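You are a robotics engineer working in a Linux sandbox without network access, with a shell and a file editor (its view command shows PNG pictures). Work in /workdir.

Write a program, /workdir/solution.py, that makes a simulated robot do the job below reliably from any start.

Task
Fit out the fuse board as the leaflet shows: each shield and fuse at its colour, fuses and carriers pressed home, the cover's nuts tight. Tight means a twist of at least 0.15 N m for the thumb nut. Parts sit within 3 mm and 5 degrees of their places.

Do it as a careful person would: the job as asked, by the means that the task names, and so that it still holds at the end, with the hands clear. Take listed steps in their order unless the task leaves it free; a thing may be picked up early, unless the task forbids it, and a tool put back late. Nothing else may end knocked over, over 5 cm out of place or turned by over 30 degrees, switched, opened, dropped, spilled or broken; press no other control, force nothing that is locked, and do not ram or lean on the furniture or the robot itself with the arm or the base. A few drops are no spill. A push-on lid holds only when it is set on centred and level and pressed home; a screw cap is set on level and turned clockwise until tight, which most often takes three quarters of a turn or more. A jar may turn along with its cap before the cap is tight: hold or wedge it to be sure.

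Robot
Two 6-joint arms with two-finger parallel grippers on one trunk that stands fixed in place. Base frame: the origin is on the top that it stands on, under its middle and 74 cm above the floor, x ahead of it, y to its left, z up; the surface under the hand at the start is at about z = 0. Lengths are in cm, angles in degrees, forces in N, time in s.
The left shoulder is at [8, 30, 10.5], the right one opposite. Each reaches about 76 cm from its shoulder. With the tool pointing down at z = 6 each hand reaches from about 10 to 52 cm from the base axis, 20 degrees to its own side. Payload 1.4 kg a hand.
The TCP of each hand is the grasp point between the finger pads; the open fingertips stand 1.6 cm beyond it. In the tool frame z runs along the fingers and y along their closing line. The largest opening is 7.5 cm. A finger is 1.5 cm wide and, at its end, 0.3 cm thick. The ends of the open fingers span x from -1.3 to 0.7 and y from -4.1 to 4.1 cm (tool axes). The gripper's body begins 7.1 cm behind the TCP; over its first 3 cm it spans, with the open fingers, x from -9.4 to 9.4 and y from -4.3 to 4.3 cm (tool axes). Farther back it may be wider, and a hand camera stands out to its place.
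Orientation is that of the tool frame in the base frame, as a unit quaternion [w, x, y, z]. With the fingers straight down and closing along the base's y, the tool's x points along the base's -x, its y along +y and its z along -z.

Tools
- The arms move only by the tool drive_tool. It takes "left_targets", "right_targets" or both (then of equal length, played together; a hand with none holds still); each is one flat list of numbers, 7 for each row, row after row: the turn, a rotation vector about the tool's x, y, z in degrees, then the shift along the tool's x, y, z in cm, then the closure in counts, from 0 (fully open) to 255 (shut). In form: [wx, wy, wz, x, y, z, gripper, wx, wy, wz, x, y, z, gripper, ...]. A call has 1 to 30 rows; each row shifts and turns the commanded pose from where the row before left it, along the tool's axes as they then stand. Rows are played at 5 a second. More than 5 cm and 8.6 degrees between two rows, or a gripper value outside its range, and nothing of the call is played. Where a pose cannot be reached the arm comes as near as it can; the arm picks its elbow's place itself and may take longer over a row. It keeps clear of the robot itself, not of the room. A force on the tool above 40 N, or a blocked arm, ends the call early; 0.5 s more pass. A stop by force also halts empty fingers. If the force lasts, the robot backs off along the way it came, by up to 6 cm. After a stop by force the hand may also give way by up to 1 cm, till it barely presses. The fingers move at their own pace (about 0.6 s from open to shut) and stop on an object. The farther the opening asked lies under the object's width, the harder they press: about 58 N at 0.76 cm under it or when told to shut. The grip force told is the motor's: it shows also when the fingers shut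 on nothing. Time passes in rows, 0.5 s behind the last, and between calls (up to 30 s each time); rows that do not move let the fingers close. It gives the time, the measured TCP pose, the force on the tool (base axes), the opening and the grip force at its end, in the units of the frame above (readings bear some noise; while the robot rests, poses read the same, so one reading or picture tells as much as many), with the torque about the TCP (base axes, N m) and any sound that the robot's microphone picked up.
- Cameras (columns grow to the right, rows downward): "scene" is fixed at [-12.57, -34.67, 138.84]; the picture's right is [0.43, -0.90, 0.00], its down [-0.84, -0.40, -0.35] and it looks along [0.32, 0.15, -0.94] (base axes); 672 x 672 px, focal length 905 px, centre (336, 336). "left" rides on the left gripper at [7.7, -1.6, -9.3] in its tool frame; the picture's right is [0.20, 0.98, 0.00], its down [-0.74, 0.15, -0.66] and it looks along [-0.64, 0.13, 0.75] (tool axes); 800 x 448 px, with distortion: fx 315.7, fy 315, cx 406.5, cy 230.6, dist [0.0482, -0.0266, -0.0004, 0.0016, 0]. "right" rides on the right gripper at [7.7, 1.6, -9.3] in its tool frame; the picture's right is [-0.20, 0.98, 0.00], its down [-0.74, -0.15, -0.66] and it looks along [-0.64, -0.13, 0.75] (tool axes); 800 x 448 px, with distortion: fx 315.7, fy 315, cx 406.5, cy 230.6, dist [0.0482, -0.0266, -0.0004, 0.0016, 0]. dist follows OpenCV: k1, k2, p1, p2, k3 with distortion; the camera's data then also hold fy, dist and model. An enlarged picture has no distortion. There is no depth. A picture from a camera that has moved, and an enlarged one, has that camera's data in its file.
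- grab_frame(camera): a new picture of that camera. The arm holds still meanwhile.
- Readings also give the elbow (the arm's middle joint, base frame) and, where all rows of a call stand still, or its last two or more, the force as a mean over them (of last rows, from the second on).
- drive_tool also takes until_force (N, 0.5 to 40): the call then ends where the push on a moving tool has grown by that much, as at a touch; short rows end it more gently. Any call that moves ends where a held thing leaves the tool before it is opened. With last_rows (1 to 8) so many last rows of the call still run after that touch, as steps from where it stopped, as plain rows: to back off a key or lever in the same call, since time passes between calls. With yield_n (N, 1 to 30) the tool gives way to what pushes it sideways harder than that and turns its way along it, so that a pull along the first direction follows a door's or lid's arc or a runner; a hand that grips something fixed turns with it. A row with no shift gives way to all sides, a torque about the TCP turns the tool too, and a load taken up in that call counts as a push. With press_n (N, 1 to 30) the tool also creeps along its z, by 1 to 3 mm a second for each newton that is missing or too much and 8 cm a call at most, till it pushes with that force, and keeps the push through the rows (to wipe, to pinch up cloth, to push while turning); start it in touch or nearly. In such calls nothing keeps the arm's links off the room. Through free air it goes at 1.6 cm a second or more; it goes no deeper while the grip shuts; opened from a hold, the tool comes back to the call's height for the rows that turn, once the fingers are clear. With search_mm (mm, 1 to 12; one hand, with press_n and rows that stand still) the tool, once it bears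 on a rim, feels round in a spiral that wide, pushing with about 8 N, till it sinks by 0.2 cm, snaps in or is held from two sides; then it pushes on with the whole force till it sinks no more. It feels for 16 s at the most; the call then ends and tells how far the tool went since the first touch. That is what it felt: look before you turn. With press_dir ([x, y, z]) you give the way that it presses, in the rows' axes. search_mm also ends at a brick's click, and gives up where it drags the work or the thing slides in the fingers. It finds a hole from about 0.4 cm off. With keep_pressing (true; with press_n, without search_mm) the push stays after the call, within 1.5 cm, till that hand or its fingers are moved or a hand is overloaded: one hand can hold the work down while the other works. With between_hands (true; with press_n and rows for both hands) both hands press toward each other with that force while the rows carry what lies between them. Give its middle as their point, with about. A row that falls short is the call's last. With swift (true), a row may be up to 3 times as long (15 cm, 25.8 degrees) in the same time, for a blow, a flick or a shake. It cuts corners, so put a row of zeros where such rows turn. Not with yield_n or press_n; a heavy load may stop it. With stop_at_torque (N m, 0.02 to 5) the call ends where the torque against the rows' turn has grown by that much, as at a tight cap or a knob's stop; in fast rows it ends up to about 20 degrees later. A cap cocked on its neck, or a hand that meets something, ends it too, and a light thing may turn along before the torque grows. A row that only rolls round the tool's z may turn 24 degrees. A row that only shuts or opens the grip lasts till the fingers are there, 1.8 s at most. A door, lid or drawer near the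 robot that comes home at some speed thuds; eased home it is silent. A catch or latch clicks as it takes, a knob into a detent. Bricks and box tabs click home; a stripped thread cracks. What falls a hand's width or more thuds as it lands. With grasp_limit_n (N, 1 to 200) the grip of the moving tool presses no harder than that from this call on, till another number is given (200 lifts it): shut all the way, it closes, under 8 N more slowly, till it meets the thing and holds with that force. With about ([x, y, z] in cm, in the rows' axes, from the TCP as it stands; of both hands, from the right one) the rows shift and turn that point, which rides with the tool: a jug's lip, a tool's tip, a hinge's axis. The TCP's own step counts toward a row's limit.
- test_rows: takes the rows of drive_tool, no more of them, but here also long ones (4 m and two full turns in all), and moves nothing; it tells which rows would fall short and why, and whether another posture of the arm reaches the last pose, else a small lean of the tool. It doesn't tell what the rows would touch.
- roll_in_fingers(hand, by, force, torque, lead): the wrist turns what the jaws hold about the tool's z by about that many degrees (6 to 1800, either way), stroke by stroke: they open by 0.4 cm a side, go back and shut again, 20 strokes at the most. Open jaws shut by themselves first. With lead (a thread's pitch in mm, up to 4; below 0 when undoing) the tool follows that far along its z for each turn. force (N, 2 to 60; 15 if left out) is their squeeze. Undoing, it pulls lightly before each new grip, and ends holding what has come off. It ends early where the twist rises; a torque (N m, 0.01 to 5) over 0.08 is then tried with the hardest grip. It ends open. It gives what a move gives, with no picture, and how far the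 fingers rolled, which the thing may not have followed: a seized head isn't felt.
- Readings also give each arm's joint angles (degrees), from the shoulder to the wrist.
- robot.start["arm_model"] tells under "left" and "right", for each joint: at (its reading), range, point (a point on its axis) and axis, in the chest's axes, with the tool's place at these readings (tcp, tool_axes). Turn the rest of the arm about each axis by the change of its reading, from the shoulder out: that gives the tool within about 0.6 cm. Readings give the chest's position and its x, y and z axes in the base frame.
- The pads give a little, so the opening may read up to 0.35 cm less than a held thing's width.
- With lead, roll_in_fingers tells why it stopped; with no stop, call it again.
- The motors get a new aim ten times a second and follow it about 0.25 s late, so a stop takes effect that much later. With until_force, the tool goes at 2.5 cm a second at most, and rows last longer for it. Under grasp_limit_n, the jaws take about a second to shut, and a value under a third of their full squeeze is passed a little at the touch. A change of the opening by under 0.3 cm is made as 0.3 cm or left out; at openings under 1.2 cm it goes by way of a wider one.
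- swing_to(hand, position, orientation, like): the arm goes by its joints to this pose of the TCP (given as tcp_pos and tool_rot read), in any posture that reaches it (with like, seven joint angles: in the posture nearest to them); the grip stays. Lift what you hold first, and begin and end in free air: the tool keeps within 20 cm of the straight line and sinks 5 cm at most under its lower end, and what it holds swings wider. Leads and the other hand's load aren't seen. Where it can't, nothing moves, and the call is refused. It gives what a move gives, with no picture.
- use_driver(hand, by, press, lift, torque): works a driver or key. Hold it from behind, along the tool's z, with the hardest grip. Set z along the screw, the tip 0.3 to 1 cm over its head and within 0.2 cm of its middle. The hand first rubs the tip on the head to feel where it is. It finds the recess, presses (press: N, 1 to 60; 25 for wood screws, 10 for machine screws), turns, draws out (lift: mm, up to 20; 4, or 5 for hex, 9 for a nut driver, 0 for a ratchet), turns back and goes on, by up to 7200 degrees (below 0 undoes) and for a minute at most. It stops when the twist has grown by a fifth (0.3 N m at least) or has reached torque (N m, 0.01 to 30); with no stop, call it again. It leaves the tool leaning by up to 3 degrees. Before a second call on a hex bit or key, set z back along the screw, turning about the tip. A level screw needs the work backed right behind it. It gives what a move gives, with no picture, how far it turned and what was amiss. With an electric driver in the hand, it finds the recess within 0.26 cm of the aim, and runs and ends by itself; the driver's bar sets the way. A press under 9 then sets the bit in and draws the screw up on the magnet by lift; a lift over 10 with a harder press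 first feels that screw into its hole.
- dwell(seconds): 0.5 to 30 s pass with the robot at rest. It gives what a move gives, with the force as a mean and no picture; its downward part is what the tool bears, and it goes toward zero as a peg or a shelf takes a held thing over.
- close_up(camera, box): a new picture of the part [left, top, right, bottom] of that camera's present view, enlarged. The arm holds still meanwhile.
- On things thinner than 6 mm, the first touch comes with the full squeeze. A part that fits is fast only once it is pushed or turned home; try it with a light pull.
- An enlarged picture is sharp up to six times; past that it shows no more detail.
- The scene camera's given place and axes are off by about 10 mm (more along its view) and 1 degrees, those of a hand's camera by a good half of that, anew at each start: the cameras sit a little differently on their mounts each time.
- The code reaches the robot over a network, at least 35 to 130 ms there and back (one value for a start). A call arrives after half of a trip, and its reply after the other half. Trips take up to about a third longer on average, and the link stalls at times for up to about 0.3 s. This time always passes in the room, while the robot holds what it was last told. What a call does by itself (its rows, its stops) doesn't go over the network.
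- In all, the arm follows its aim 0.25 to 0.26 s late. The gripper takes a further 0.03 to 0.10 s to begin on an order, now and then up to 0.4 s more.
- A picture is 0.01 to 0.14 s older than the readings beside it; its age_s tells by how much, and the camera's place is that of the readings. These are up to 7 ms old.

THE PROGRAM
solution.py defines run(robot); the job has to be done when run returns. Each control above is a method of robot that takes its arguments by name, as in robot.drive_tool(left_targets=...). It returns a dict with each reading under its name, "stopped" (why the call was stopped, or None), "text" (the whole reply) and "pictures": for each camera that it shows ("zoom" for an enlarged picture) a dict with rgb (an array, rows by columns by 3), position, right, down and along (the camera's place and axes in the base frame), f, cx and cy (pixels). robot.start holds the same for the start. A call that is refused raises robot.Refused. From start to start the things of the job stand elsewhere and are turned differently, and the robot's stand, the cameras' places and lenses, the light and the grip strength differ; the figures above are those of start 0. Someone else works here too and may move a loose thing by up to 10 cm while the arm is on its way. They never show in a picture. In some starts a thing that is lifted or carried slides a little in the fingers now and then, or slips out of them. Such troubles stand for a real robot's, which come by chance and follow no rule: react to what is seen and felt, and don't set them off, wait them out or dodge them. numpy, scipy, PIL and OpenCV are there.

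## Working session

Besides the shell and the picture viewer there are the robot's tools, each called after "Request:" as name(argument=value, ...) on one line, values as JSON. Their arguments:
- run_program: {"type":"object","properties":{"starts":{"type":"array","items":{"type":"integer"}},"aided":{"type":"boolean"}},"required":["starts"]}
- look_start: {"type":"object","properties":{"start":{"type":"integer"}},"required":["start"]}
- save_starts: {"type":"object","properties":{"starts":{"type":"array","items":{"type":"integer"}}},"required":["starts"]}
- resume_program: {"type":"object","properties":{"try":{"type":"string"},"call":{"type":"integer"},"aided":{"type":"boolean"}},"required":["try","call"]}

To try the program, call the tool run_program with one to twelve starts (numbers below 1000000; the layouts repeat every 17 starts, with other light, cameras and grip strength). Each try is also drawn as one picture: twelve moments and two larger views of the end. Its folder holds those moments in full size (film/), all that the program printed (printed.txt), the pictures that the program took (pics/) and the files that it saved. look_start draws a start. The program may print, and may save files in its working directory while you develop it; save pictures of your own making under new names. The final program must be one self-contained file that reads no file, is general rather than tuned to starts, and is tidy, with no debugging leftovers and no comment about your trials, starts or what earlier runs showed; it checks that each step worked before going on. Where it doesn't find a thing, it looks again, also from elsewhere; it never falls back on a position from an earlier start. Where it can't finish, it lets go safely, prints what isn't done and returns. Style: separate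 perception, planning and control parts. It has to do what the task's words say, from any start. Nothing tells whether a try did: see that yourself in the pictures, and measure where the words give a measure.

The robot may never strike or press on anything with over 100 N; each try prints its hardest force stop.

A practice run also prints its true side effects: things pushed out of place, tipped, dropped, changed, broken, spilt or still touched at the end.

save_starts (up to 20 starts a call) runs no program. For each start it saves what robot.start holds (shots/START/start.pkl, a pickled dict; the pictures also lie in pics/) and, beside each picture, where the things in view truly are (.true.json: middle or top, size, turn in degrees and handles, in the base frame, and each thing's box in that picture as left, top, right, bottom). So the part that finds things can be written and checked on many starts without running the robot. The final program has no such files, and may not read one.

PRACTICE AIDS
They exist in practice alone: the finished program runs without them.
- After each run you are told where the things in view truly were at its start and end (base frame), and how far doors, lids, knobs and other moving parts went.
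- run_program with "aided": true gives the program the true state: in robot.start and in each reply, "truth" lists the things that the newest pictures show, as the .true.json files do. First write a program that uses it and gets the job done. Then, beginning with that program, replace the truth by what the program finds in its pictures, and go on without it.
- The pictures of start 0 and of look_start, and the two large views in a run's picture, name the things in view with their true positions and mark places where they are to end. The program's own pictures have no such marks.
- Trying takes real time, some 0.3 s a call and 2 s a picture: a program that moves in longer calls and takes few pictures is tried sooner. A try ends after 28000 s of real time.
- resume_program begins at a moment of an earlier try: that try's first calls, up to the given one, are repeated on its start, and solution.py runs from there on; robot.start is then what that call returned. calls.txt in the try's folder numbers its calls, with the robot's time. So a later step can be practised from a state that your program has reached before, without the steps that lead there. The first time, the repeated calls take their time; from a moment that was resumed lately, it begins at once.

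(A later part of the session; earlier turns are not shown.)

```bash
cd /workdir && cat src/34_* src/36_* src/38_*
```

```text
CELL = 0.2
TABLE = ((0.0, 68.0), (-88.0, 88.0))


def ramp(value, low, high):
    return np.clip((value - low) / (high - low), 0, 1)


def stitch(whole, tiles):
    """One sharp view from a whole picture and from enlargements of its parts, given row by row."""
    count, size = len(tiles), whole["rgb"].shape[0]
    part, rows = size // count, []
    for j, row in enumerate(tiles):
        rows.append([])
        for i, tile in enumerate(row):
            small = cv2.resize(tile["rgb"], (part, part), interpolation=cv2.INTER_AREA) + 1.0
            ratio = (whole["rgb"][j * part:(j + 1) * part, i * part:(i + 1) * part] + 1.0) / small
            rows[-1].append(tile["rgb"] * np.median(ratio, axis=(0, 1)).astype(np.float32))
    first = tiles[0][0]
    rgb = np.vstack([np.hstack(row) for row in rows])
    return View(rgb, first["f"], (first["cx"], first["cy"]), camera_pose(first))


class Plan:
    """A view laid flat onto a level plane, with how much each cell of it shows of each colour."""

    def __init__(self, view, height, around=None, radius=None):
        self.view, self.height = view, height
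        limits = np.array(TABLE)
        if around is not None:
            limits = np.clip(np.array(around)[:2, None] + (-radius, radius), limits[:, :1] - 8, limits[:, 1:])
        self.xs, self.ys = (np.arange(low, high + CELL, CELL) for low, high in limits)
        points = np.stack(np.broadcast_arrays(self.xs[:, None], self.ys[None, :], height), axis=-1)
        local = view.local(points)
        pixels = view.project(local)
        self.shown = (local[..., 2] > 2) & ((pixels > 0) & (pixels < view.size - 1)).all(-1)
        log = view.sample(view.log, pixels)
        light, red, blue = log.mean(-1), log[..., 0] - log[..., 1], log[..., 2] - log[..., 1]
        grey = self.shown & (np.abs(red) < 0.22) & (np.abs(blue) < 0.25)
        if grey.sum() > 100:
            grey &= light > np.percentile(light[grey], 75) - 0.5
            red, blue = red - np.median(red[grey]), blue - np.median(blue[grey])
            grey &= np.hypot(red, blue) < 0.08
        lighter = light - self.surroundings(light, grey)
        self.colours = {
            "white": ramp(lighter, 0.05, 0.2) * ramp(np.hypot(red, blue), 0.2, 0.12),
            "blue": ramp(blue - red, 0.35, 0.6),
            "red": ramp(red, 0.55, 0.8),
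            "green": ramp(-red, 0.2, 0.4) * ramp(-blue, 0.0, 0.15),
            "cream": ramp(-blue, 0.07, 0.14) * ramp(-blue, 0.55, 0.45) * ramp(np.abs(red), 0.2, 0.13),
            "brass": ramp(-blue, 0.45, 0.65) * ramp(red, 0.55, 0.45) * ramp(red, 0.0, 0.1),
            "wood": ramp(-blue, 0.2, 0.35) * ramp(red, 0.1, 0.18) * ramp(red, 0.5, 0.4),
            "brown": ramp(red, 0.08, 0.2) * ramp(-lighter, 0.25, 0.5),
            "dark": ramp(-lighter, 0.2, 0.5) * ramp(red, 0.02, 0.1)}

    @staticmethod
    def surroundings(light, grey):
        """How light the bare table is round each cell."""
        weight = grey.astype(np.float32)
        mean = (light * weight).sum() / (weight.sum() + 1e-3)
        return (blur(light * weight, 3.0) + 0.02 * mean) / (blur(weight, 3.0) + 0.02)

    def covers(self, place, reach, blocks):
        """Whether all within reach of a place shows clearly."""
        corners = place + grid((-reach, reach), (-reach, reach), [0])
        within = (corners[:, :2] > (self.xs[0], self.ys[0])).all() and (corners[:, :2] < (self.xs[-1], self.ys[-1])).all()
        return within and self.view.scale(place) > 11 and self.view.shows(corners, blocks, 12).all()

    def spots(self, colour, size, least, most):
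        """Places where a patch of the colour, about size cm across, stands out; the clearest first."""
        share = (self.colours[colour] * self.shown).astype(np.float32)
        response = blur(share, 0.35 * size) - blur(share, 0.9 * size)
        window = np.ones((2 * round(0.3 * size / CELL) + 1,) * 2, np.uint8)
        rows, columns = np.nonzero((response == cv2.dilate(response, window)) & (response > least))
        order = np.argsort(-response[rows, columns])[:most]
        return np.c_[self.xs[rows[order]], self.ys[columns[order]], np.full(len(order), self.height)]


def blur(image, size):
    """A plan blurred over size cm."""
    shrink = max(1, int(size / CELL / 3))
    small = cv2.resize(image, None, fx=1 / shrink, fy=1 / shrink, interpolation=cv2.INTER_AREA)
    small = cv2.GaussianBlur(small, (0, 0), size / CELL / shrink)
    return cv2.resize(small, image.shape[::-1], interpolation=cv2.INTER_CUBIC)


# How to seek each family: size of its patch of colour, least response, yaws to try, radius and grain of the scan,
# and the score that is enough.
Search = namedtuple("Search", "size least yaws radius grain enough")
SEARCHES = {
    "board": Search(16, 0.08, range(-135, -44, 5), 6.0, 0.35, 0.33),
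    "rest": Search(8, 0.08, range(0, 180, 8), 4.0, 0.3, 0.55),
    "cover": Search(12, 0.025, range(0, 180, 5), 5.0, 0.25, 0.55),
    "carrier": Search(4, 0.1, range(0, 180, 12), 1.5, 0.18, 0.65),
    "shield": Search(4.5, 0.05, range(0, 180, 12), 1.5, 0.15, 0.62),
    "nut": Search(2.2, 0.1, [0], 0.8, 0.12, 0.4),
    "fuse": Search(1.6, 0.04, range(0, 180, 15), 0.5, 0.1, 0.58)}
ROUGHLY_FLAT = spread_of(1, 1, 1, 3, 3, 10)
ANY_SLOPE = spread_of(1, 1, 1.2, 15, 1, 15)


def lying_poses(kind, spot):
    return [upright((*spot[:2], kind.height), yaw) for yaw in SEARCHES[kind.family].yaws]


def leaning_poses(spot):
    return [frame(spot, turn(Z * yaw) @ turn(X * tilt)) for tilt in (30, 60) for yaw in range(0, 360, 24)]


def identify(view, kind, spot, blocks):
    """The best fit of a kind of thing near a spot."""
    search = SEARCHES[kind.family]
    if kind is not BOARD:
        spot = view.ground(view.pixels(spot), kind.height)
    spread = ANY_SLOPE if kind.family == "fuse" else ROUGHLY_FLAT
    found = locate([view], kind.shape, lying_poses(kind, spot), search.radius, spread, blocks, 2, search.grain)
    if kind.family == "fuse" and kind.colour != "white" and found.score < 0.7:
        other = locate([view], kind.shape, leaning_poses(spot), search.radius, spread, blocks, 3, search.grain)
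        found = max(found, other, key=lambda each: each.score)
    return found


def detect(plan, kind, blocks, taken=()):
    """Fits of a kind of thing wherever its colour shows in a plan, the best first.

    Blocks are bodies that hide it; taken are bodies whose colour is already accounted for.
    """
    search, view, fits = SEARCHES[kind.family], plan.view, []
    spots = plan.spots(kind.colour, search.size, search.least, 200)
    for spot in spots[view.shows(spots, list(blocks) + list(taken))][:kind.count + 7]:
        if all(norm(spot[:2] - found.pose[:2, 3]) > kind.half[:2].min() for found in fits):
            found = identify(view, kind, spot, blocks)
            if found.score > search.enough:
                fits.append(found)
    fits.sort(key=lambda found: -found.score)
    return [found for k, found in enumerate(fits)
            if all(norm(found.pose[:2, 3] - other.pose[:2, 3]) > kind.half[:2].min() for other in fits[:k])]


def find_leaflet(view, board):
    """The leaflet stands somewhere behind the board and faces the robot."""
    poses = [upright((58, board[1, 3] + aside, 0), yaw) for yaw in range(-120, -59, 4) for aside in (-20, 0, 20)]
    return locate([view], LEAFLET.shape, poses, 13, spread_of(2, 2, 0.3, 1, 1, 4), BOARD.shape.bodies(board), 4, 0.6)


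def straightened(kind, pose):
    """A pose with the turn that the thing's symmetry leaves free chosen so that its z points up."""
    place, rotation = pose[:3, 3], pose[:3, :3]
    if kind.family == "fuse":
        across = unit(np.cross(rotation[:, 1], Z))
        return frame(place, np.column_stack([across, rotation[:, 1], np.cross(across, rotation[:, 1])]))
    if kind.family == "shield" and rotation[2, 2] < 0:
        return stepped(pose, (0, 0, 0, 0, 180, 0))
    return pose


def slope(pose):
    return math.degrees(math.acos(np.clip(pose[2, 2], -1, 1)))


def grounded(kind, found, view, doubt):
    """A fit that is moved along its line of sight onto the table, if its height may be that far off."""
    pose = straightened(kind, found.pose)
    if slope(pose) < kind.flat:
        pose = upright(pose[:3, 3], bearing(pose[:3, 0]))
    height = kind.half @ np.abs(pose[2, :3])
    if abs(pose[2, 3] - height) < doubt:
        pose = frame(view.ground(view.pixels(pose[:3, 3]), height), pose[:3, :3])
    return found._replace(pose=pose)


class Thing:
    """A loose thing. Its score tells how well its place is borne out; at 0 it has to be found again."""

    def __init__(self, kind, found):
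        self.kind, self.home, self.held = kind, None, False
        self.take(found)

    def take(self, found):
        self.pose, self.score = straightened(self.kind, found.pose), found.score

    @property
    def place(self):
        return self.pose[:3, 3]

    @property
    def tilt(self):
        return turn(Z * -bearing(self.pose[:3, 0])) @ self.pose[:3, :3]

    def bodies(self):
        return [solid.at(self.pose) for solid in self.kind.solids]

    def moved_to(self, pose):
        return Thing(self.kind, Fit(pose, None, 1.0))


class World:
    """What is known about the board, the leaflet and the loose things."""

    def __init__(self, calibration):
        self.calibration, self.leaflet, self.things = calibration, None, []
        self.filled, self.barred = {}, set()

    @property
    def board(self):
        return self.calibration.board

    def loose(self, kind=None):
        return [thing for thing in self.things if thing.home is None and not thing.held and kind in (None, thing.kind)]

    def fitted(self):
        return [thing for thing in self.things if thing.home is not None]

    def missing(self, kind):
        return kind.count - sum(thing.kind is kind and thing.score > 0 for thing in self.things)

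    def fitted_bodies(self, board=None):
        board = self.board if board is None else board
        return [solid.at(board @ thing.home) for thing in self.fitted() for solid in thing.kind.solids]

    def fixtures(self):
        """The bodies that stay where they are."""
        bodies = BOARD.shape.bodies(self.board) + self.fitted_bodies()
        return bodies + (LEAFLET.shape.bodies(self.leaflet) if self.leaflet is not None else [])

    def known(self, kind=None):
        return [thing for thing in self.loose(kind) if thing.score > 0]

    def burden(self, thing):
        """A fuse that lies on top of a thing, or None."""
        for other in self.known():
            if other.kind.family == "fuse" and thing.kind.family != "fuse" and other.place[2] > thing.place[2]:
                if (np.abs(carry(inverse(thing.pose), other.place)[:2]) < thing.kind.half[:2] + 0.2).all():
                    return other
        return None

    def observe(self, view, around=None, radius=None, kinds=LOOSE):
        """Finds the loose things in a view, or within radius of a place, and brings their poses up to date."""
        plan, blocks, taken = Plan(view, 0.9, around, radius), self.fixtures(), {}
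        for kind in kinds:
            if self.loose(kind) or self.missing(kind):
                same = taken.setdefault(kind.colour, [])
                fits = detect(plan, kind, blocks, same + taken.get("cream", []) * (kind.colour == "white"))
                self.merge(kind, [grounded(kind, found, view, 0.035 * view.eye[2]) for found in fits], plan, blocks)
                same += [Solid.box(-kind.half - 0.2, kind.half + 0.2).at(found.pose) for found in fits]

    def merge(self, kind, fits, plan, blocks):
        known = self.loose(kind)
        while known and fits:
            thing, index = min(itertools.product(known, range(len(fits))),
                               key=lambda pair: norm(pair[0].place - fits[pair[1]].pose[:3, 3]))
            if norm(thing.place - fits[index].pose[:3, 3]) > 4.5:
                break
            found = fits.pop(index)
            if found.score > thing.score - 0.15:
                thing.take(found)
            known.remove(thing)
        for thing in known:
            if plan.covers(thing.place, kind.half.max() + 1.5, blocks):
                thing.score = min(thing.score, 0.2)
        for found in fits:
            weakest = min(known, key=lambda thing: thing.score, default=None)
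            if sum(thing.kind is kind for thing in self.things) < kind.count:
                self.things.append(Thing(kind, found))
            elif weakest is not None and (weakest.score < found.score - 0.1 or kind.count == 1 and found.score > 0.85):
                weakest.take(found)
                known.remove(weakest)

NEARLY_KNOWN = spread_of(0.6, 0.6, 0.6, 2, 2, 2)
IN_HAND = spread_of(0.4, 0.4, 0.4, 6, 6, 6)
LEVEL = spread_of(0.4, 0.4, 0.4, 0.02, 0.02, 5)


def zoom_for(arm, place, size):
    """The enlargement at which something size cm across fills most of the hand camera's picture."""
    return float(np.clip(1.1 * norm(place - (arm.tool @ arm.mount)[:3, 3]) / size, 1, 4.5))


class Scout:
    """Takes the pictures, and keeps the world and the calibration in line with them."""

    def __init__(self, robot, world, arms):
        self.robot, self.world, self.arms = robot, world, arms
        self.scene_pose = camera_pose(robot.start["pictures"]["scene"])

    def overview(self):
        """A sharp picture from the scene camera."""
        whole = self.robot.grab_frame(camera="scene")["pictures"]["scene"]
        part = whole["rgb"].shape[0] // 3
        view = stitch(whole, [[self.robot.close_up(camera="scene", box=[x, y, x + part, y + part])["pictures"]["zoom"]
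                               for x in range(0, 3 * part, part)] for y in range(0, 3 * part, part)])
        view.pose = self.scene_pose
        view.blocks = POLE + [body for arm in self.arms
                              for body in arm.kin.stand() + arm.kin.links(arm.posture) + arm.blocks()]
        return view

    def align(self, views, seen):
        """Corrects the scene camera's pose by the board, which its views show at seen."""
        board = self.world.board
        found = fit(views, BOARD.shape, board, camera_doubt(self.scene_pose, board, 1.5), 0.3, start=seen)
        self.scene_pose = board @ inverse(found.pose) @ self.scene_pose
        for view in views:
            view.pose = self.scene_pose

    def fingers(self, arm):
        """Measures how the hand's camera sits, by the fingers at three openings."""
        shots = []
        for width, zoom in ((WIDEST, 1.0), (4.5, 1.6), (2.0, 2.5)):
            arm.open_to(width)
            shots.append((arm.look(zoom, carry(arm.tool, -Z)), round(arm.opening, 2)))
        mount, score = find_mount(shots, arm.nominal_mount)
        if score > 0.6:
            arm.mount = mount
        return score > 0.6

    @staticmethod
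    def learn(arm, views, found, height=None):
        """Lets the calibration learn from a fit, and gives the fit's pose as it then stands."""
        relative = inverse(views[0].pose) @ found.pose
        arm.learn(views, found, height)
        return views[0].pose @ relative

    def board(self, arm, spot=None, doubt=1.0):
        """The board's pose as the arm sees it from where it is, the sharpest round a spot on the board."""
        guess = self.world.board
        views = [arm.look(zoom_for(arm, guess[:3, 3], 26), guess[:3, 3])]
        if spot is not None:
            place = carry(guess, spot)
            views.append(arm.look(zoom_for(arm, place, 9), place))
        blocks = self.world.fitted_bodies() + arm.load()
        found = fit(views, BOARD.shape, guess, NEARLY_KNOWN * doubt ** 2, 0.3, blocks)
        if found.score < 0.55 or doubt > 1:
            poses = [stepped(guess, (0, 0, z * doubt, 0, 0, yaw * doubt)) for z in (-0.5, 0, 0.5) for yaw in (-1.5, 0, 1.5)]
            other = locate(views, BOARD.shape, poses, 1.5 * doubt, NEARLY_KNOWN * doubt ** 2, blocks, 4, 0.2)
            found = max(found, other, key=lambda each: each.score)
        if found.score < 0.4:
            raise Setback("the board doesn't show where it should")
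        return self.learn(arm, views, found)

    def thing(self, arm, thing, radius):
        """Measures a loose thing that lies within radius of its known place. Tells whether it is there."""
        kind, search = thing.kind, SEARCHES[thing.kind.family]
        view = arm.look(zoom_for(arm, thing.place, 2 * (kind.half.max() + radius)), thing.place)
        blocks = self.world.fixtures()
        poses = [stepped(thing.pose, (0, 0, 0, 0, 0, yaw)) for yaw in ((0,) if kind is NUT else (0, -6, 6))]
        spread = ANY_SLOPE if kind.family == "fuse" else ROUGHLY_FLAT
        found = locate([view], kind.shape, poses, radius, spread, blocks, 3, min(search.grain, 0.12))
        if found.score < search.enough:
            return False
        flat = slope(straightened(kind, found.pose)) < kind.flat
        if flat and kind.depth_doubt:
            found = fit([view], kind.shape, upright(found.pose[:3, 3], bearing(found.pose[:3, 1]) - 90), LEVEL, 0.1, blocks)
        elif flat and abs(found.pose[2, 3] - kind.height) < 0.8:
            found = found._replace(pose=self.learn(arm, [view], found, kind.height))
        thing.take(grounded(kind, found, view, kind.depth_doubt))
        return True

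    def surroundings(self, arm, place, radius):
        """Looks for loose things within radius of a place."""
        self.world.observe(arm.look(zoom_for(arm, place, 1.6 * radius), place), place, radius)

    def everything(self, arm):
        """Looks for loose things in all that the hand's camera shows, quarter by quarter."""
        for across, down in itertools.product((-0.6, 0.6), (-0.35, 0.35)):
            view = arm.look(1.7, carry(arm.tool @ arm.mount, np.array([across, down, 1]) * 20))
            self.world.observe(view, view.eye, 40)

    def held(self, arm, skew=0):
        """Measures how the thing in the hand sits. Tells whether it shows there."""
        kind, tool = arm.held.kind, arm.tool
        guess = tool @ arm.hold
        view = arm.look(zoom_for(arm, guess[:3, 3], 2 * kind.half.max() + 1), guess[:3, 3])
        poses = [stepped(guess, (0, 0, 0, 0, 0, -share * skew)) for share in ((0, 0.5, 1) if skew else (0,))]
        spread = LEVEL if kind.family == "fuse" and by_the_ends(arm.hold) else IN_HAND
        found = max((fit([view], kind.shape, pose, spread, reach) for pose in poses for reach in (0.12, 0.3)),
                    key=lambda each: each.score)
        if found.score < 0.8:
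            poses = [tool @ frame(rotation=turn(Y * pitch)) @ arm.hold for pitch in range(-40, 41, 8)]
            poses += [stepped(guess, (0, 0, 0, *axis * angle)) for axis in (X, Y, Z) for angle in (-4, 4)]
            other = locate([view], kind.shape, poses, 1.5, spread, (), 3, 0.08, tool[:3, 1])
            found = other if other.score > found.score + 0.1 else found
        if found.score > 0.4:
            arm.hold = inverse(tool) @ found.pose
            self.deepen(arm, np.clip(found.pose[2, 3] - guess[2, 3], -kind.depth_doubt, kind.depth_doubt))
        return found.score > 0.4

    @staticmethod
    def deepen(arm, drop):
        """Takes the held thing to hang lower than it seemed, on the same line of sight."""
        pose = arm.tool @ arm.hold
        sight = pose[:3, 3] - (arm.tool @ arm.mount)[:3, 3]
        arm.hold = inverse(arm.tool) @ shifted(pose, sight * drop / max(-sight[2], 3))

    def seated(self, arm, thing, home):
        """How a thing that was let go at its home is shifted and turned from there; None if it doesn't show."""
        kind = thing.kind
        home = self.board(arm, home[:3, 3]) @ (upright(home[:3, 3], 0) if kind.family == "fuse" else home)
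        view = arm.look(zoom_for(arm, home[:3, 3], 2 * kind.half.max() + 2.5), home[:3, 3])
        sight = np.abs(carry(inverse(home), view.eye)[:2])
        turns = {"fuse": (8, 0.02, 0.02), "nut": (0.02, 0.02, 0.02)}.get(kind.family, (2, 2, 2))
        spread = spread_of(*np.where(sight == sight.max(), 0.005, 0.3), 0.3, *turns)
        blocks = self.world.fixtures() if kind.family in ("shield", "carrier") else []
        poses = [raised(home, height) for height in (0, 0.35, 0.7)]
        if kind.family == "fuse":
            poses += [stepped(home, (0, 0, 0.35, tilt, 0, 0)) for tilt in (-12, 12)]
        found = max((fit([view], kind.shape, pose, spread, 0.15, blocks) for pose in poses), key=lambda each: each.score)
        if found.score < 0.5:
            thing.score = 0
            return None
        thing.take(found)
        return step_between(home, found.pose)
```

```bash
cd /workdir && cat src/40_*
```

```text
# ======================================================================================
# Planning
# ======================================================================================

# A place on the board: the thing's pose when it is home, and how far above that it is lined up.
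Seat = namedtuple("Seat", "name kind home entry")
# The tool's pose in the thing's frame, the width between the pads, and how far askew the fingers come at it.
Grip = namedtuple("Grip", "pose width skew cost")
# An arm takes a thing with a grip and opening, and sets it down at a pose.
Move = namedtuple("Move", "arm grip opening goal cost")

TUCKED = np.array([0, -7.6, 89.4, 78.1, 90, 0])
PARKED = np.array([-80, -1.5, 97.5, 79, 90, 0])
TRAVEL_HEIGHT = 6.5
TRAVEL_ROOM = 1.8
LOOK_HEIGHT = 6.5
READY = 2.2
NEVER = math.inf


def swung(angle):
    """The parked posture, swung about the arm's foot; 0 is straight ahead and more is inward."""
    return np.r_[angle, PARKED[1:]]


def tucked(posture):
    """The posture with the hand high and near, at the same bearing and roll."""
    return np.r_[posture[0], TUCKED[1:5], posture[5]]


def lookout(arm, azimuth, radius, yaw):
    """A posture high over the table from which the hand's camera looks outward, turned by yaw."""
    place = arm.kin.foot + turn(Z * azimuth) @ X * radius + Z * 17
    return arm.kin.solve(frame(place, tool_turn(azimuth + yaw, -6)))


def seats():
    """The places on the board, in the order in which the leaflet fills them."""
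    slots = list(enumerate(COLOURS))
    return ([Seat(SHIELDS[k].name, SHIELDS[k], frame((slot_x(k), 0, BOARD_TOP + SHIELD_HALF[2])), 3.8) for k, _ in slots]
            + [Seat(kind.name, kind, frame((slot_x(k), 0, CLIP_FLOOR + kind.height)), mouth(kind) + 1.0)
               for k, kind in enumerate(FUSES)]
            + [Seat(colour + " carrier", CARRIER, frame((slot_x(k), 0, CARRIER_LEVEL)), 3.3) for k, colour in slots]
            + [Seat("cover", COVER, frame((0, 0, COVER_LEVEL)), 5.4)]
            + [Seat(side + " nut", NUT, frame((x, 0, NUT_LEVEL)), 2.0) for side, x in (("left", -STUD_X), ("right", STUD_X))])


def holds(kind):
    """Ways to take a thing: yaw of the closing line, width, the fingertips' level, and whether it suits the board."""
    across, along, height = kind.half
    if kind is NUT:
        return [(yaw, 2 * across, -0.3, True) for yaw in range(0, 180, 20)]
    if kind is COVER:
        return [(0, 1.1, 1.2, False), (90, 4.93, 1.2, True)]
    if kind.family == "fuse":
        return [(0, 2 * along, -0.2, True), (90, 2 * across, max(0.02 - height, -0.35), False)]
    level = 0.1 if kind is CARRIER else -0.35
    return [(0, 2 * along, level, True), (90, 2 * across, level, False)]


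@lru_cache(None)
def grips(kind, fitting):
    """Grips to fit a thing with, or merely to fetch it."""
    found = []
    for yaw, width, level, suits in holds(kind):
        waist = kind.family == "fuse" and not suits
        pitches = range(-85, 86, 5) if waist else [0] if kind is NUT and fitting else range(-45, 46, 5)
        rolls = (0, -12, 12, -24, 24) if waist else [0]
        skews = [0] if fitting or kind is NUT else (0, -10, 10, -20, 20)
        for flip, pitch, roll in itertools.product((0, 180), pitches, rolls) if suits or not fitting else []:
            rotation = tool_turn(yaw + flip, 0, roll) @ turn(Y * pitch)
            lowest = (grid((-0.65, 0.71), [0], [FINGERTIP]) @ rotation.T)[:, 2].min()
            contact = 0 if kind.family == "fuse" else min(level + 0.6, (level + kind.half[2]) / 2)
            axis = rotation[:, 2]
            pose = frame(Z * contact + axis * (level - lowest - contact) / axis[2], rotation)
            found += [Grip(pose, width, skew, 0.08 * abs(roll) + 0.07 * abs(skew) + 0.5 * (not suits)) for skew in skews]
    return found


def lean_cost(pose):
    lean = 180 - slope(pose)
    return 0.02 * lean + 0.0008 * lean ** 2 if lean < 50 else NEVER


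def taking_pose(pose, grip):
    return stepped(pose, (0, 0, 0, 0, 0, grip.skew)) @ grip.pose


def by_the_ends(grip):
    return abs(grip[1, 1]) > 0.7


def levelled(kind, grip):
    """The tool's pose in a thing's frame; a round fuse's frame is rolled so that the tool stands over it."""
    if kind.family != "fuse":
        return grip
    if by_the_ends(grip):
        roll = math.degrees(math.atan2(grip[0, 2], -grip[2, 2]))
    else:
        roll = math.degrees(math.atan(grip[2, 1] / grip[0, 1]))
    return frame(rotation=turn(Y * roll)) @ grip


def turnings(kind, pose):
    """The poses in which a thing looks the same as in the given one."""
    rolls = range(-30, 31, 10) if kind.family == "fuse" else [0]
    return [pose @ frame(rotation=turn(Z * yaw) @ turn(Y * roll))
            for yaw in range(0, 360, 10 if kind is NUT else 180) for roll in rolls]


@lru_cache(None)
def skin(kind):
    """Points on a thing's outside."""
    points = grid(*(np.linspace(-half, half, 2 + int(half / 0.5)) for half in kind.half))
    return points[(np.abs(points) > kind.half - 1e-6).any(1)]


class Planner:
    """Chooses arms, grips, places to set things down and ways through the air."""

    def __init__(self, world, arms):
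        self.world, self.arms = world, arms

    def hard_bodies(self):
        return self.world.fixtures() + POLE + [body for arm in self.arms for body in arm.kin.stand()]

    def soft_bodies(self, but=None):
        """The loose things, without one of them and without the rest if that one lies in it."""
        others = [thing for thing in self.world.known() if thing is not but]
        return [body for thing in others for body in thing.bodies()
                if not (thing.kind is REST and but is not None and body.depths(but.place[None])[0] < 0.3)]

    @staticmethod
    def reach_cost(arm, *poses):
        cost, joints = 0, None
        for pose in poses:
            joints = arm.kin.solve(pose, joints)
            margin = arm.kin.margin(joints)
            if margin < 4:
                return NEVER
            cost = max(cost, 0.012 * max(0, 16 - margin) ** 2)
        return cost

    @staticmethod
    def room_cost(arm, pose, opening, hard, soft):
        """How awkward it is for the hand to be at a pose, and to come down to it."""
        fingers, body = carry(pose, finger_points(round(opening, 1))), carry(pose, arm.body)
        fingers = np.vstack([fingers, fingers[::3] + Z * 0.8, fingers[1::3] + Z * 1.8])
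        room = min(body[:, 2].min() - 0.6, clearance(body, hard + soft) - 0.4, clearance(fingers, hard))
        if room < 0.15:
            return NEVER
        return 2 * max(0, 1.2 - room) + 8 * max(0, 0.5 - clearance(fingers, soft, 1.0))

    def permitted(self, arm, pose):
        """Whether the hand may come down to a pose, with some room to spare, for all that the robot is near."""
        near = [body for body in POLE + arm.kin.stand() if clearance(carry(pose, arm.points()), [body], 9) < 8]
        if not near:
            return True
        closer = [shifted(pose, unit((body.middle - pose[:3, 3]) * (1, 1, 0)) * 0.5 - Z * 0.3) for body in near]
        path = [self.backed_off(arm, pose, LOOK_HEIGHT)] + [arm.kin.solve(each) for each in [raised(pose, READY)] + closer]
        return all(posture is not None for posture in path) and arm.may_go(path)

    def takes(self, arm, thing, grip, hard, soft):
        """The cost of taking a thing with a grip, and the opening to come at it with."""
        pose = taking_pose(thing.pose, grip)
        cost = self.reach_cost(arm, pose, raised(pose, READY))
        if cost == NEVER:
            return NEVER, WIDEST
        needed = grip.width / math.cos(math.radians(grip.skew)) + 0.03 * abs(grip.skew)
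        options = [(min(needed + play, WIDEST), extra) for play, extra in ((1.6, 0), (1.0, 0.4), (0.6, 1.2))]
        return min((cost + extra + self.room_cost(arm, pose, opening, hard, soft), opening) for opening, extra in options)

    def seating(self, arm, seat, grip, width, hard):
        """The cost of bringing a thing home that is held with the tool at grip, and its pose there."""
        options = []
        if seat.kind.family in ("shield", "fuse", "carrier") and not by_the_ends(grip):
            return NEVER, None
        for home in turnings(seat.kind, self.world.board @ seat.home):
            pose = home @ levelled(seat.kind, grip)
            strokes = [stepped(pose, (0, 0, 0, 0, 0, yaw)) for yaw in (-25, 25) if seat.kind is NUT]
            cost = lean_cost(pose) + self.reach_cost(arm, pose, raised(pose, seat.entry + 0.3), *strokes)
            if cost < NEVER and seat.kind.family not in ("fuse", "nut"):
                cost += 0.3 * self.room_cost(arm, raised(pose, 0.8), width + 0.6, hard, [])
            options.append((cost, home))
        return min(options, key=lambda option: option[0])

    def direct(self, thing, seat, limit=9.0):
        """The best move that takes a thing straight to its seat, or None."""
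        best, hard, soft = None, self.hard_bodies(), self.soft_bodies(thing)
        for cost, grip in self.ranked(thing, True):
            for arm in self.arms:
                if cost < limit and (arm, thing) not in self.world.barred:
                    taking, opening = self.takes(arm, thing, grip, hard, soft)
                    if cost + taking < limit:
                        seating, home = self.seating(arm, seat, grip.pose, grip.width, hard)
                        if cost + taking + seating < limit and self.permitted(arm, taking_pose(thing.pose, grip)):
                            limit = cost + taking + seating
                            best = Move(arm, grip, opening, home, limit)
        return best

    @staticmethod
    def ranked(thing, fitting):
        options = [(grip.cost + lean_cost(thing.pose @ grip.pose), grip) for grip in grips(thing.kind, fitting)]
        return sorted((option for option in options if option[0] < NEVER), key=lambda option: option[0])

    def fetches(self, thing):
        """For each arm that can take a thing at all, the best way to do so."""
        moves, hard, soft = [], self.hard_bodies(), self.soft_bodies(thing)
        for arm in self.arms:
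            best, limit = None, 30.0
            for cost, grip in self.ranked(thing, False) if norm(thing.place - arm.kin.foot) < 70 else []:
                if cost < limit and (arm, thing) not in self.world.barred:
                    taking, opening = self.takes(arm, thing, grip, hard, soft)
                    if cost + taking < limit and self.permitted(arm, taking_pose(thing.pose, grip)):
                        limit = cost + taking
                        best = Move(arm, grip, opening, None, limit)
            moves += [best] if best else []
        return sorted(moves, key=lambda move: move.cost)

    def choose(self, things, seat):
        """The thing to take next, and how: straight to its seat if that can be done, else to lay it elsewhere."""
        for plan in (lambda thing: [self.direct(thing, seat)] if seat else [], self.fetches):
            options = [(thing, move) for thing in things for move in plan(thing) if move]
            if options:
                return min(options, key=lambda option: option[1].cost + 12 * max(0, 0.8 - option[0].score))
        self.world.barred.clear()
        raise Setback("no hand can take the %s" % things[0].kind.name)

    def still_good(self, thing, move):
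        """Whether a move is about as good as it was, now that more is known."""
        cost = self.takes(move.arm, thing, move.grip, self.hard_bodies(), self.soft_bodies(thing))[0]
        pose = taking_pose(thing.pose, move.grip)
        return cost + lean_cost(pose) < move.cost + 1.0 and self.permitted(move.arm, pose)

    def free_spots(self, thing):
        """Bare places on the table, the roomiest and handiest first."""
        bodies = self.hard_bodies() + [body for other in self.world.known() if other is not thing for body in other.bodies()]
        span = [other.place[1] for other in self.world.things if other.score > 0] + [-30, 30]
        spots = grid(np.arange(12, 47, 2.0), np.arange(min(span), max(span), 2.0), [0.4])
        room = np.min([body.depths(spots) for body in bodies], axis=0) - thing.kind.half[:2].max()
        return spots[room > 0.8], np.maximum(0, 4 - room[room > 0.8]) ** 2 * 0.25

    def setting_down(self, arm, thing, grip, width, seat):
        """The cost and pose of the best place to lay a held thing so that it can be taken to its seat from there."""
        spots, costs = self.free_spots(thing)
        placer = min(self.arms, key=lambda each: norm(carry(self.world.board, seat.home[:3, 3]) - each.kin.foot))
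        for each in (arm, placer):
            costs = costs + 0.012 * (np.linalg.norm(spots - each.kin.foot, axis=1) - 28) ** 2
        hard, soft, best, chosen = self.hard_bodies(), self.soft_bodies(thing), (NEVER, None), []
        grip = levelled(thing.kind, grip)
        for spot, spot_cost in sorted(zip(spots, costs), key=lambda pair: pair[1]):
            if spot_cost > best[0] - 1.5 or len(chosen) > (5 if best[1] is not None else 30):
                break
            if all(norm(spot - other) > 3.5 for other in chosen):
                chosen.append(spot)
                options = []
                for yaw in range(0, 360, 20):
                    pose = upright((*spot[:2], thing.kind.height), yaw)
                    pose = pose if lean_cost(pose @ grip) < NEVER else pose @ frame(rotation=thing.tilt)
                    cost = spot_cost + self.reach_cost(arm, pose @ grip, raised(pose @ grip, 3))
                    if cost < best[0]:
                        options.append((cost + self.room_cost(arm, pose @ grip, width + 0.8, hard, soft), pose))
                for cost, pose in sorted(options, key=lambda option: option[0]):
                    if cost < best[0] and self.permitted(arm, pose @ grip):
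                        onward = self.direct(thing.moved_to(upright(pose[:3, 3], bearing(pose[:3, 0]))), seat,
                                             min(9.0, best[0] - cost))
                        best = (cost + onward.cost, pose) if onward else best
        return best

    @staticmethod
    def backed_off(arm, pose, distance):
        """The posture that is a distance above a pose, and farther in or out where the arm needs that."""
        inward = (arm.kin.foot - pose[:3, 3]) * (1, 1, 0)
        pose = shifted(pose, -unit(inward) * distance * 0.3 * (norm(inward) < 18))
        inward = unit(inward)
        for lean, back in ((0, 0), (0, 0.4), (1, 0), (1, 0.4), (2, 0), (2, 0.4), (1, 0.9), (2, 0.9), (3, 0.9), (2, 1.5)):
            rotation = turn(np.cross(Z, inward) * lean * distance) @ pose[:3, :3]
            posture = arm.kin.solve(frame(pose[:3, 3] + (Z + inward * back) * distance, rotation))
            if arm.kin.margin(posture) > 4:
                return posture
        return None

    def ways_out(self, arm, posture):
        """Ever longer lists of postures that lead from a posture up into free air."""
        ways, pose = [[posture]], arm.kin.pose(posture)
        for distance in (2.5, 6, 11):
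            higher = self.backed_off(arm, pose, distance)
            if higher is not None:
                ways.append(ways[-1] + [higher])
        return ways + [ways[-1] + [tucked(posture)]]

    def route(self, arm, goal):
        """Postures that lead to a goal, well clear of everything except where it begins and ends."""
        points, bodies = arm.points(), self.hard_bodies() + self.soft_bodies()
        bodies += [body for other in self.arms if other is not arm for body in other.kin.links(other.posture) + other.blocks()]

        def measure(posture):
            pose = arm.kin.pose(posture)
            placed = carry(pose, points)
            return pose[:3, 3], placed[:, 2].min(), clearance(placed, bodies)

        ends = [measure(arm.posture), measure(goal)]

        @lru_cache(None)
        def passable(first, second):
            for posture in np.linspace(first, second, 2 + int(np.abs(np.subtract(first, second)).max() / 2.5)):
                place, height, room = measure(posture)
                away = [(norm(place - end), end_height, end_room) for end, end_height, end_room in ends]
                if (height < min([TRAVEL_HEIGHT] + [low - 0.3 + 0.45 * distance for distance, low, _ in away])
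                        or room < min([TRAVEL_ROOM] + [tight - 0.35 + 0.12 * distance for distance, _, tight in away])):
                    return False
            return True

        paths = [out + back[::-1] for out in self.ways_out(arm, arm.posture) for back in self.ways_out(arm, goal)]
        for path in sorted(paths, key=len):
            if all(passable(tuple(first), tuple(second)) for first, second in zip(path, path[1:])):
                return path[1:]
        raise Setback("no clear way for the %s arm" % arm.side)
```

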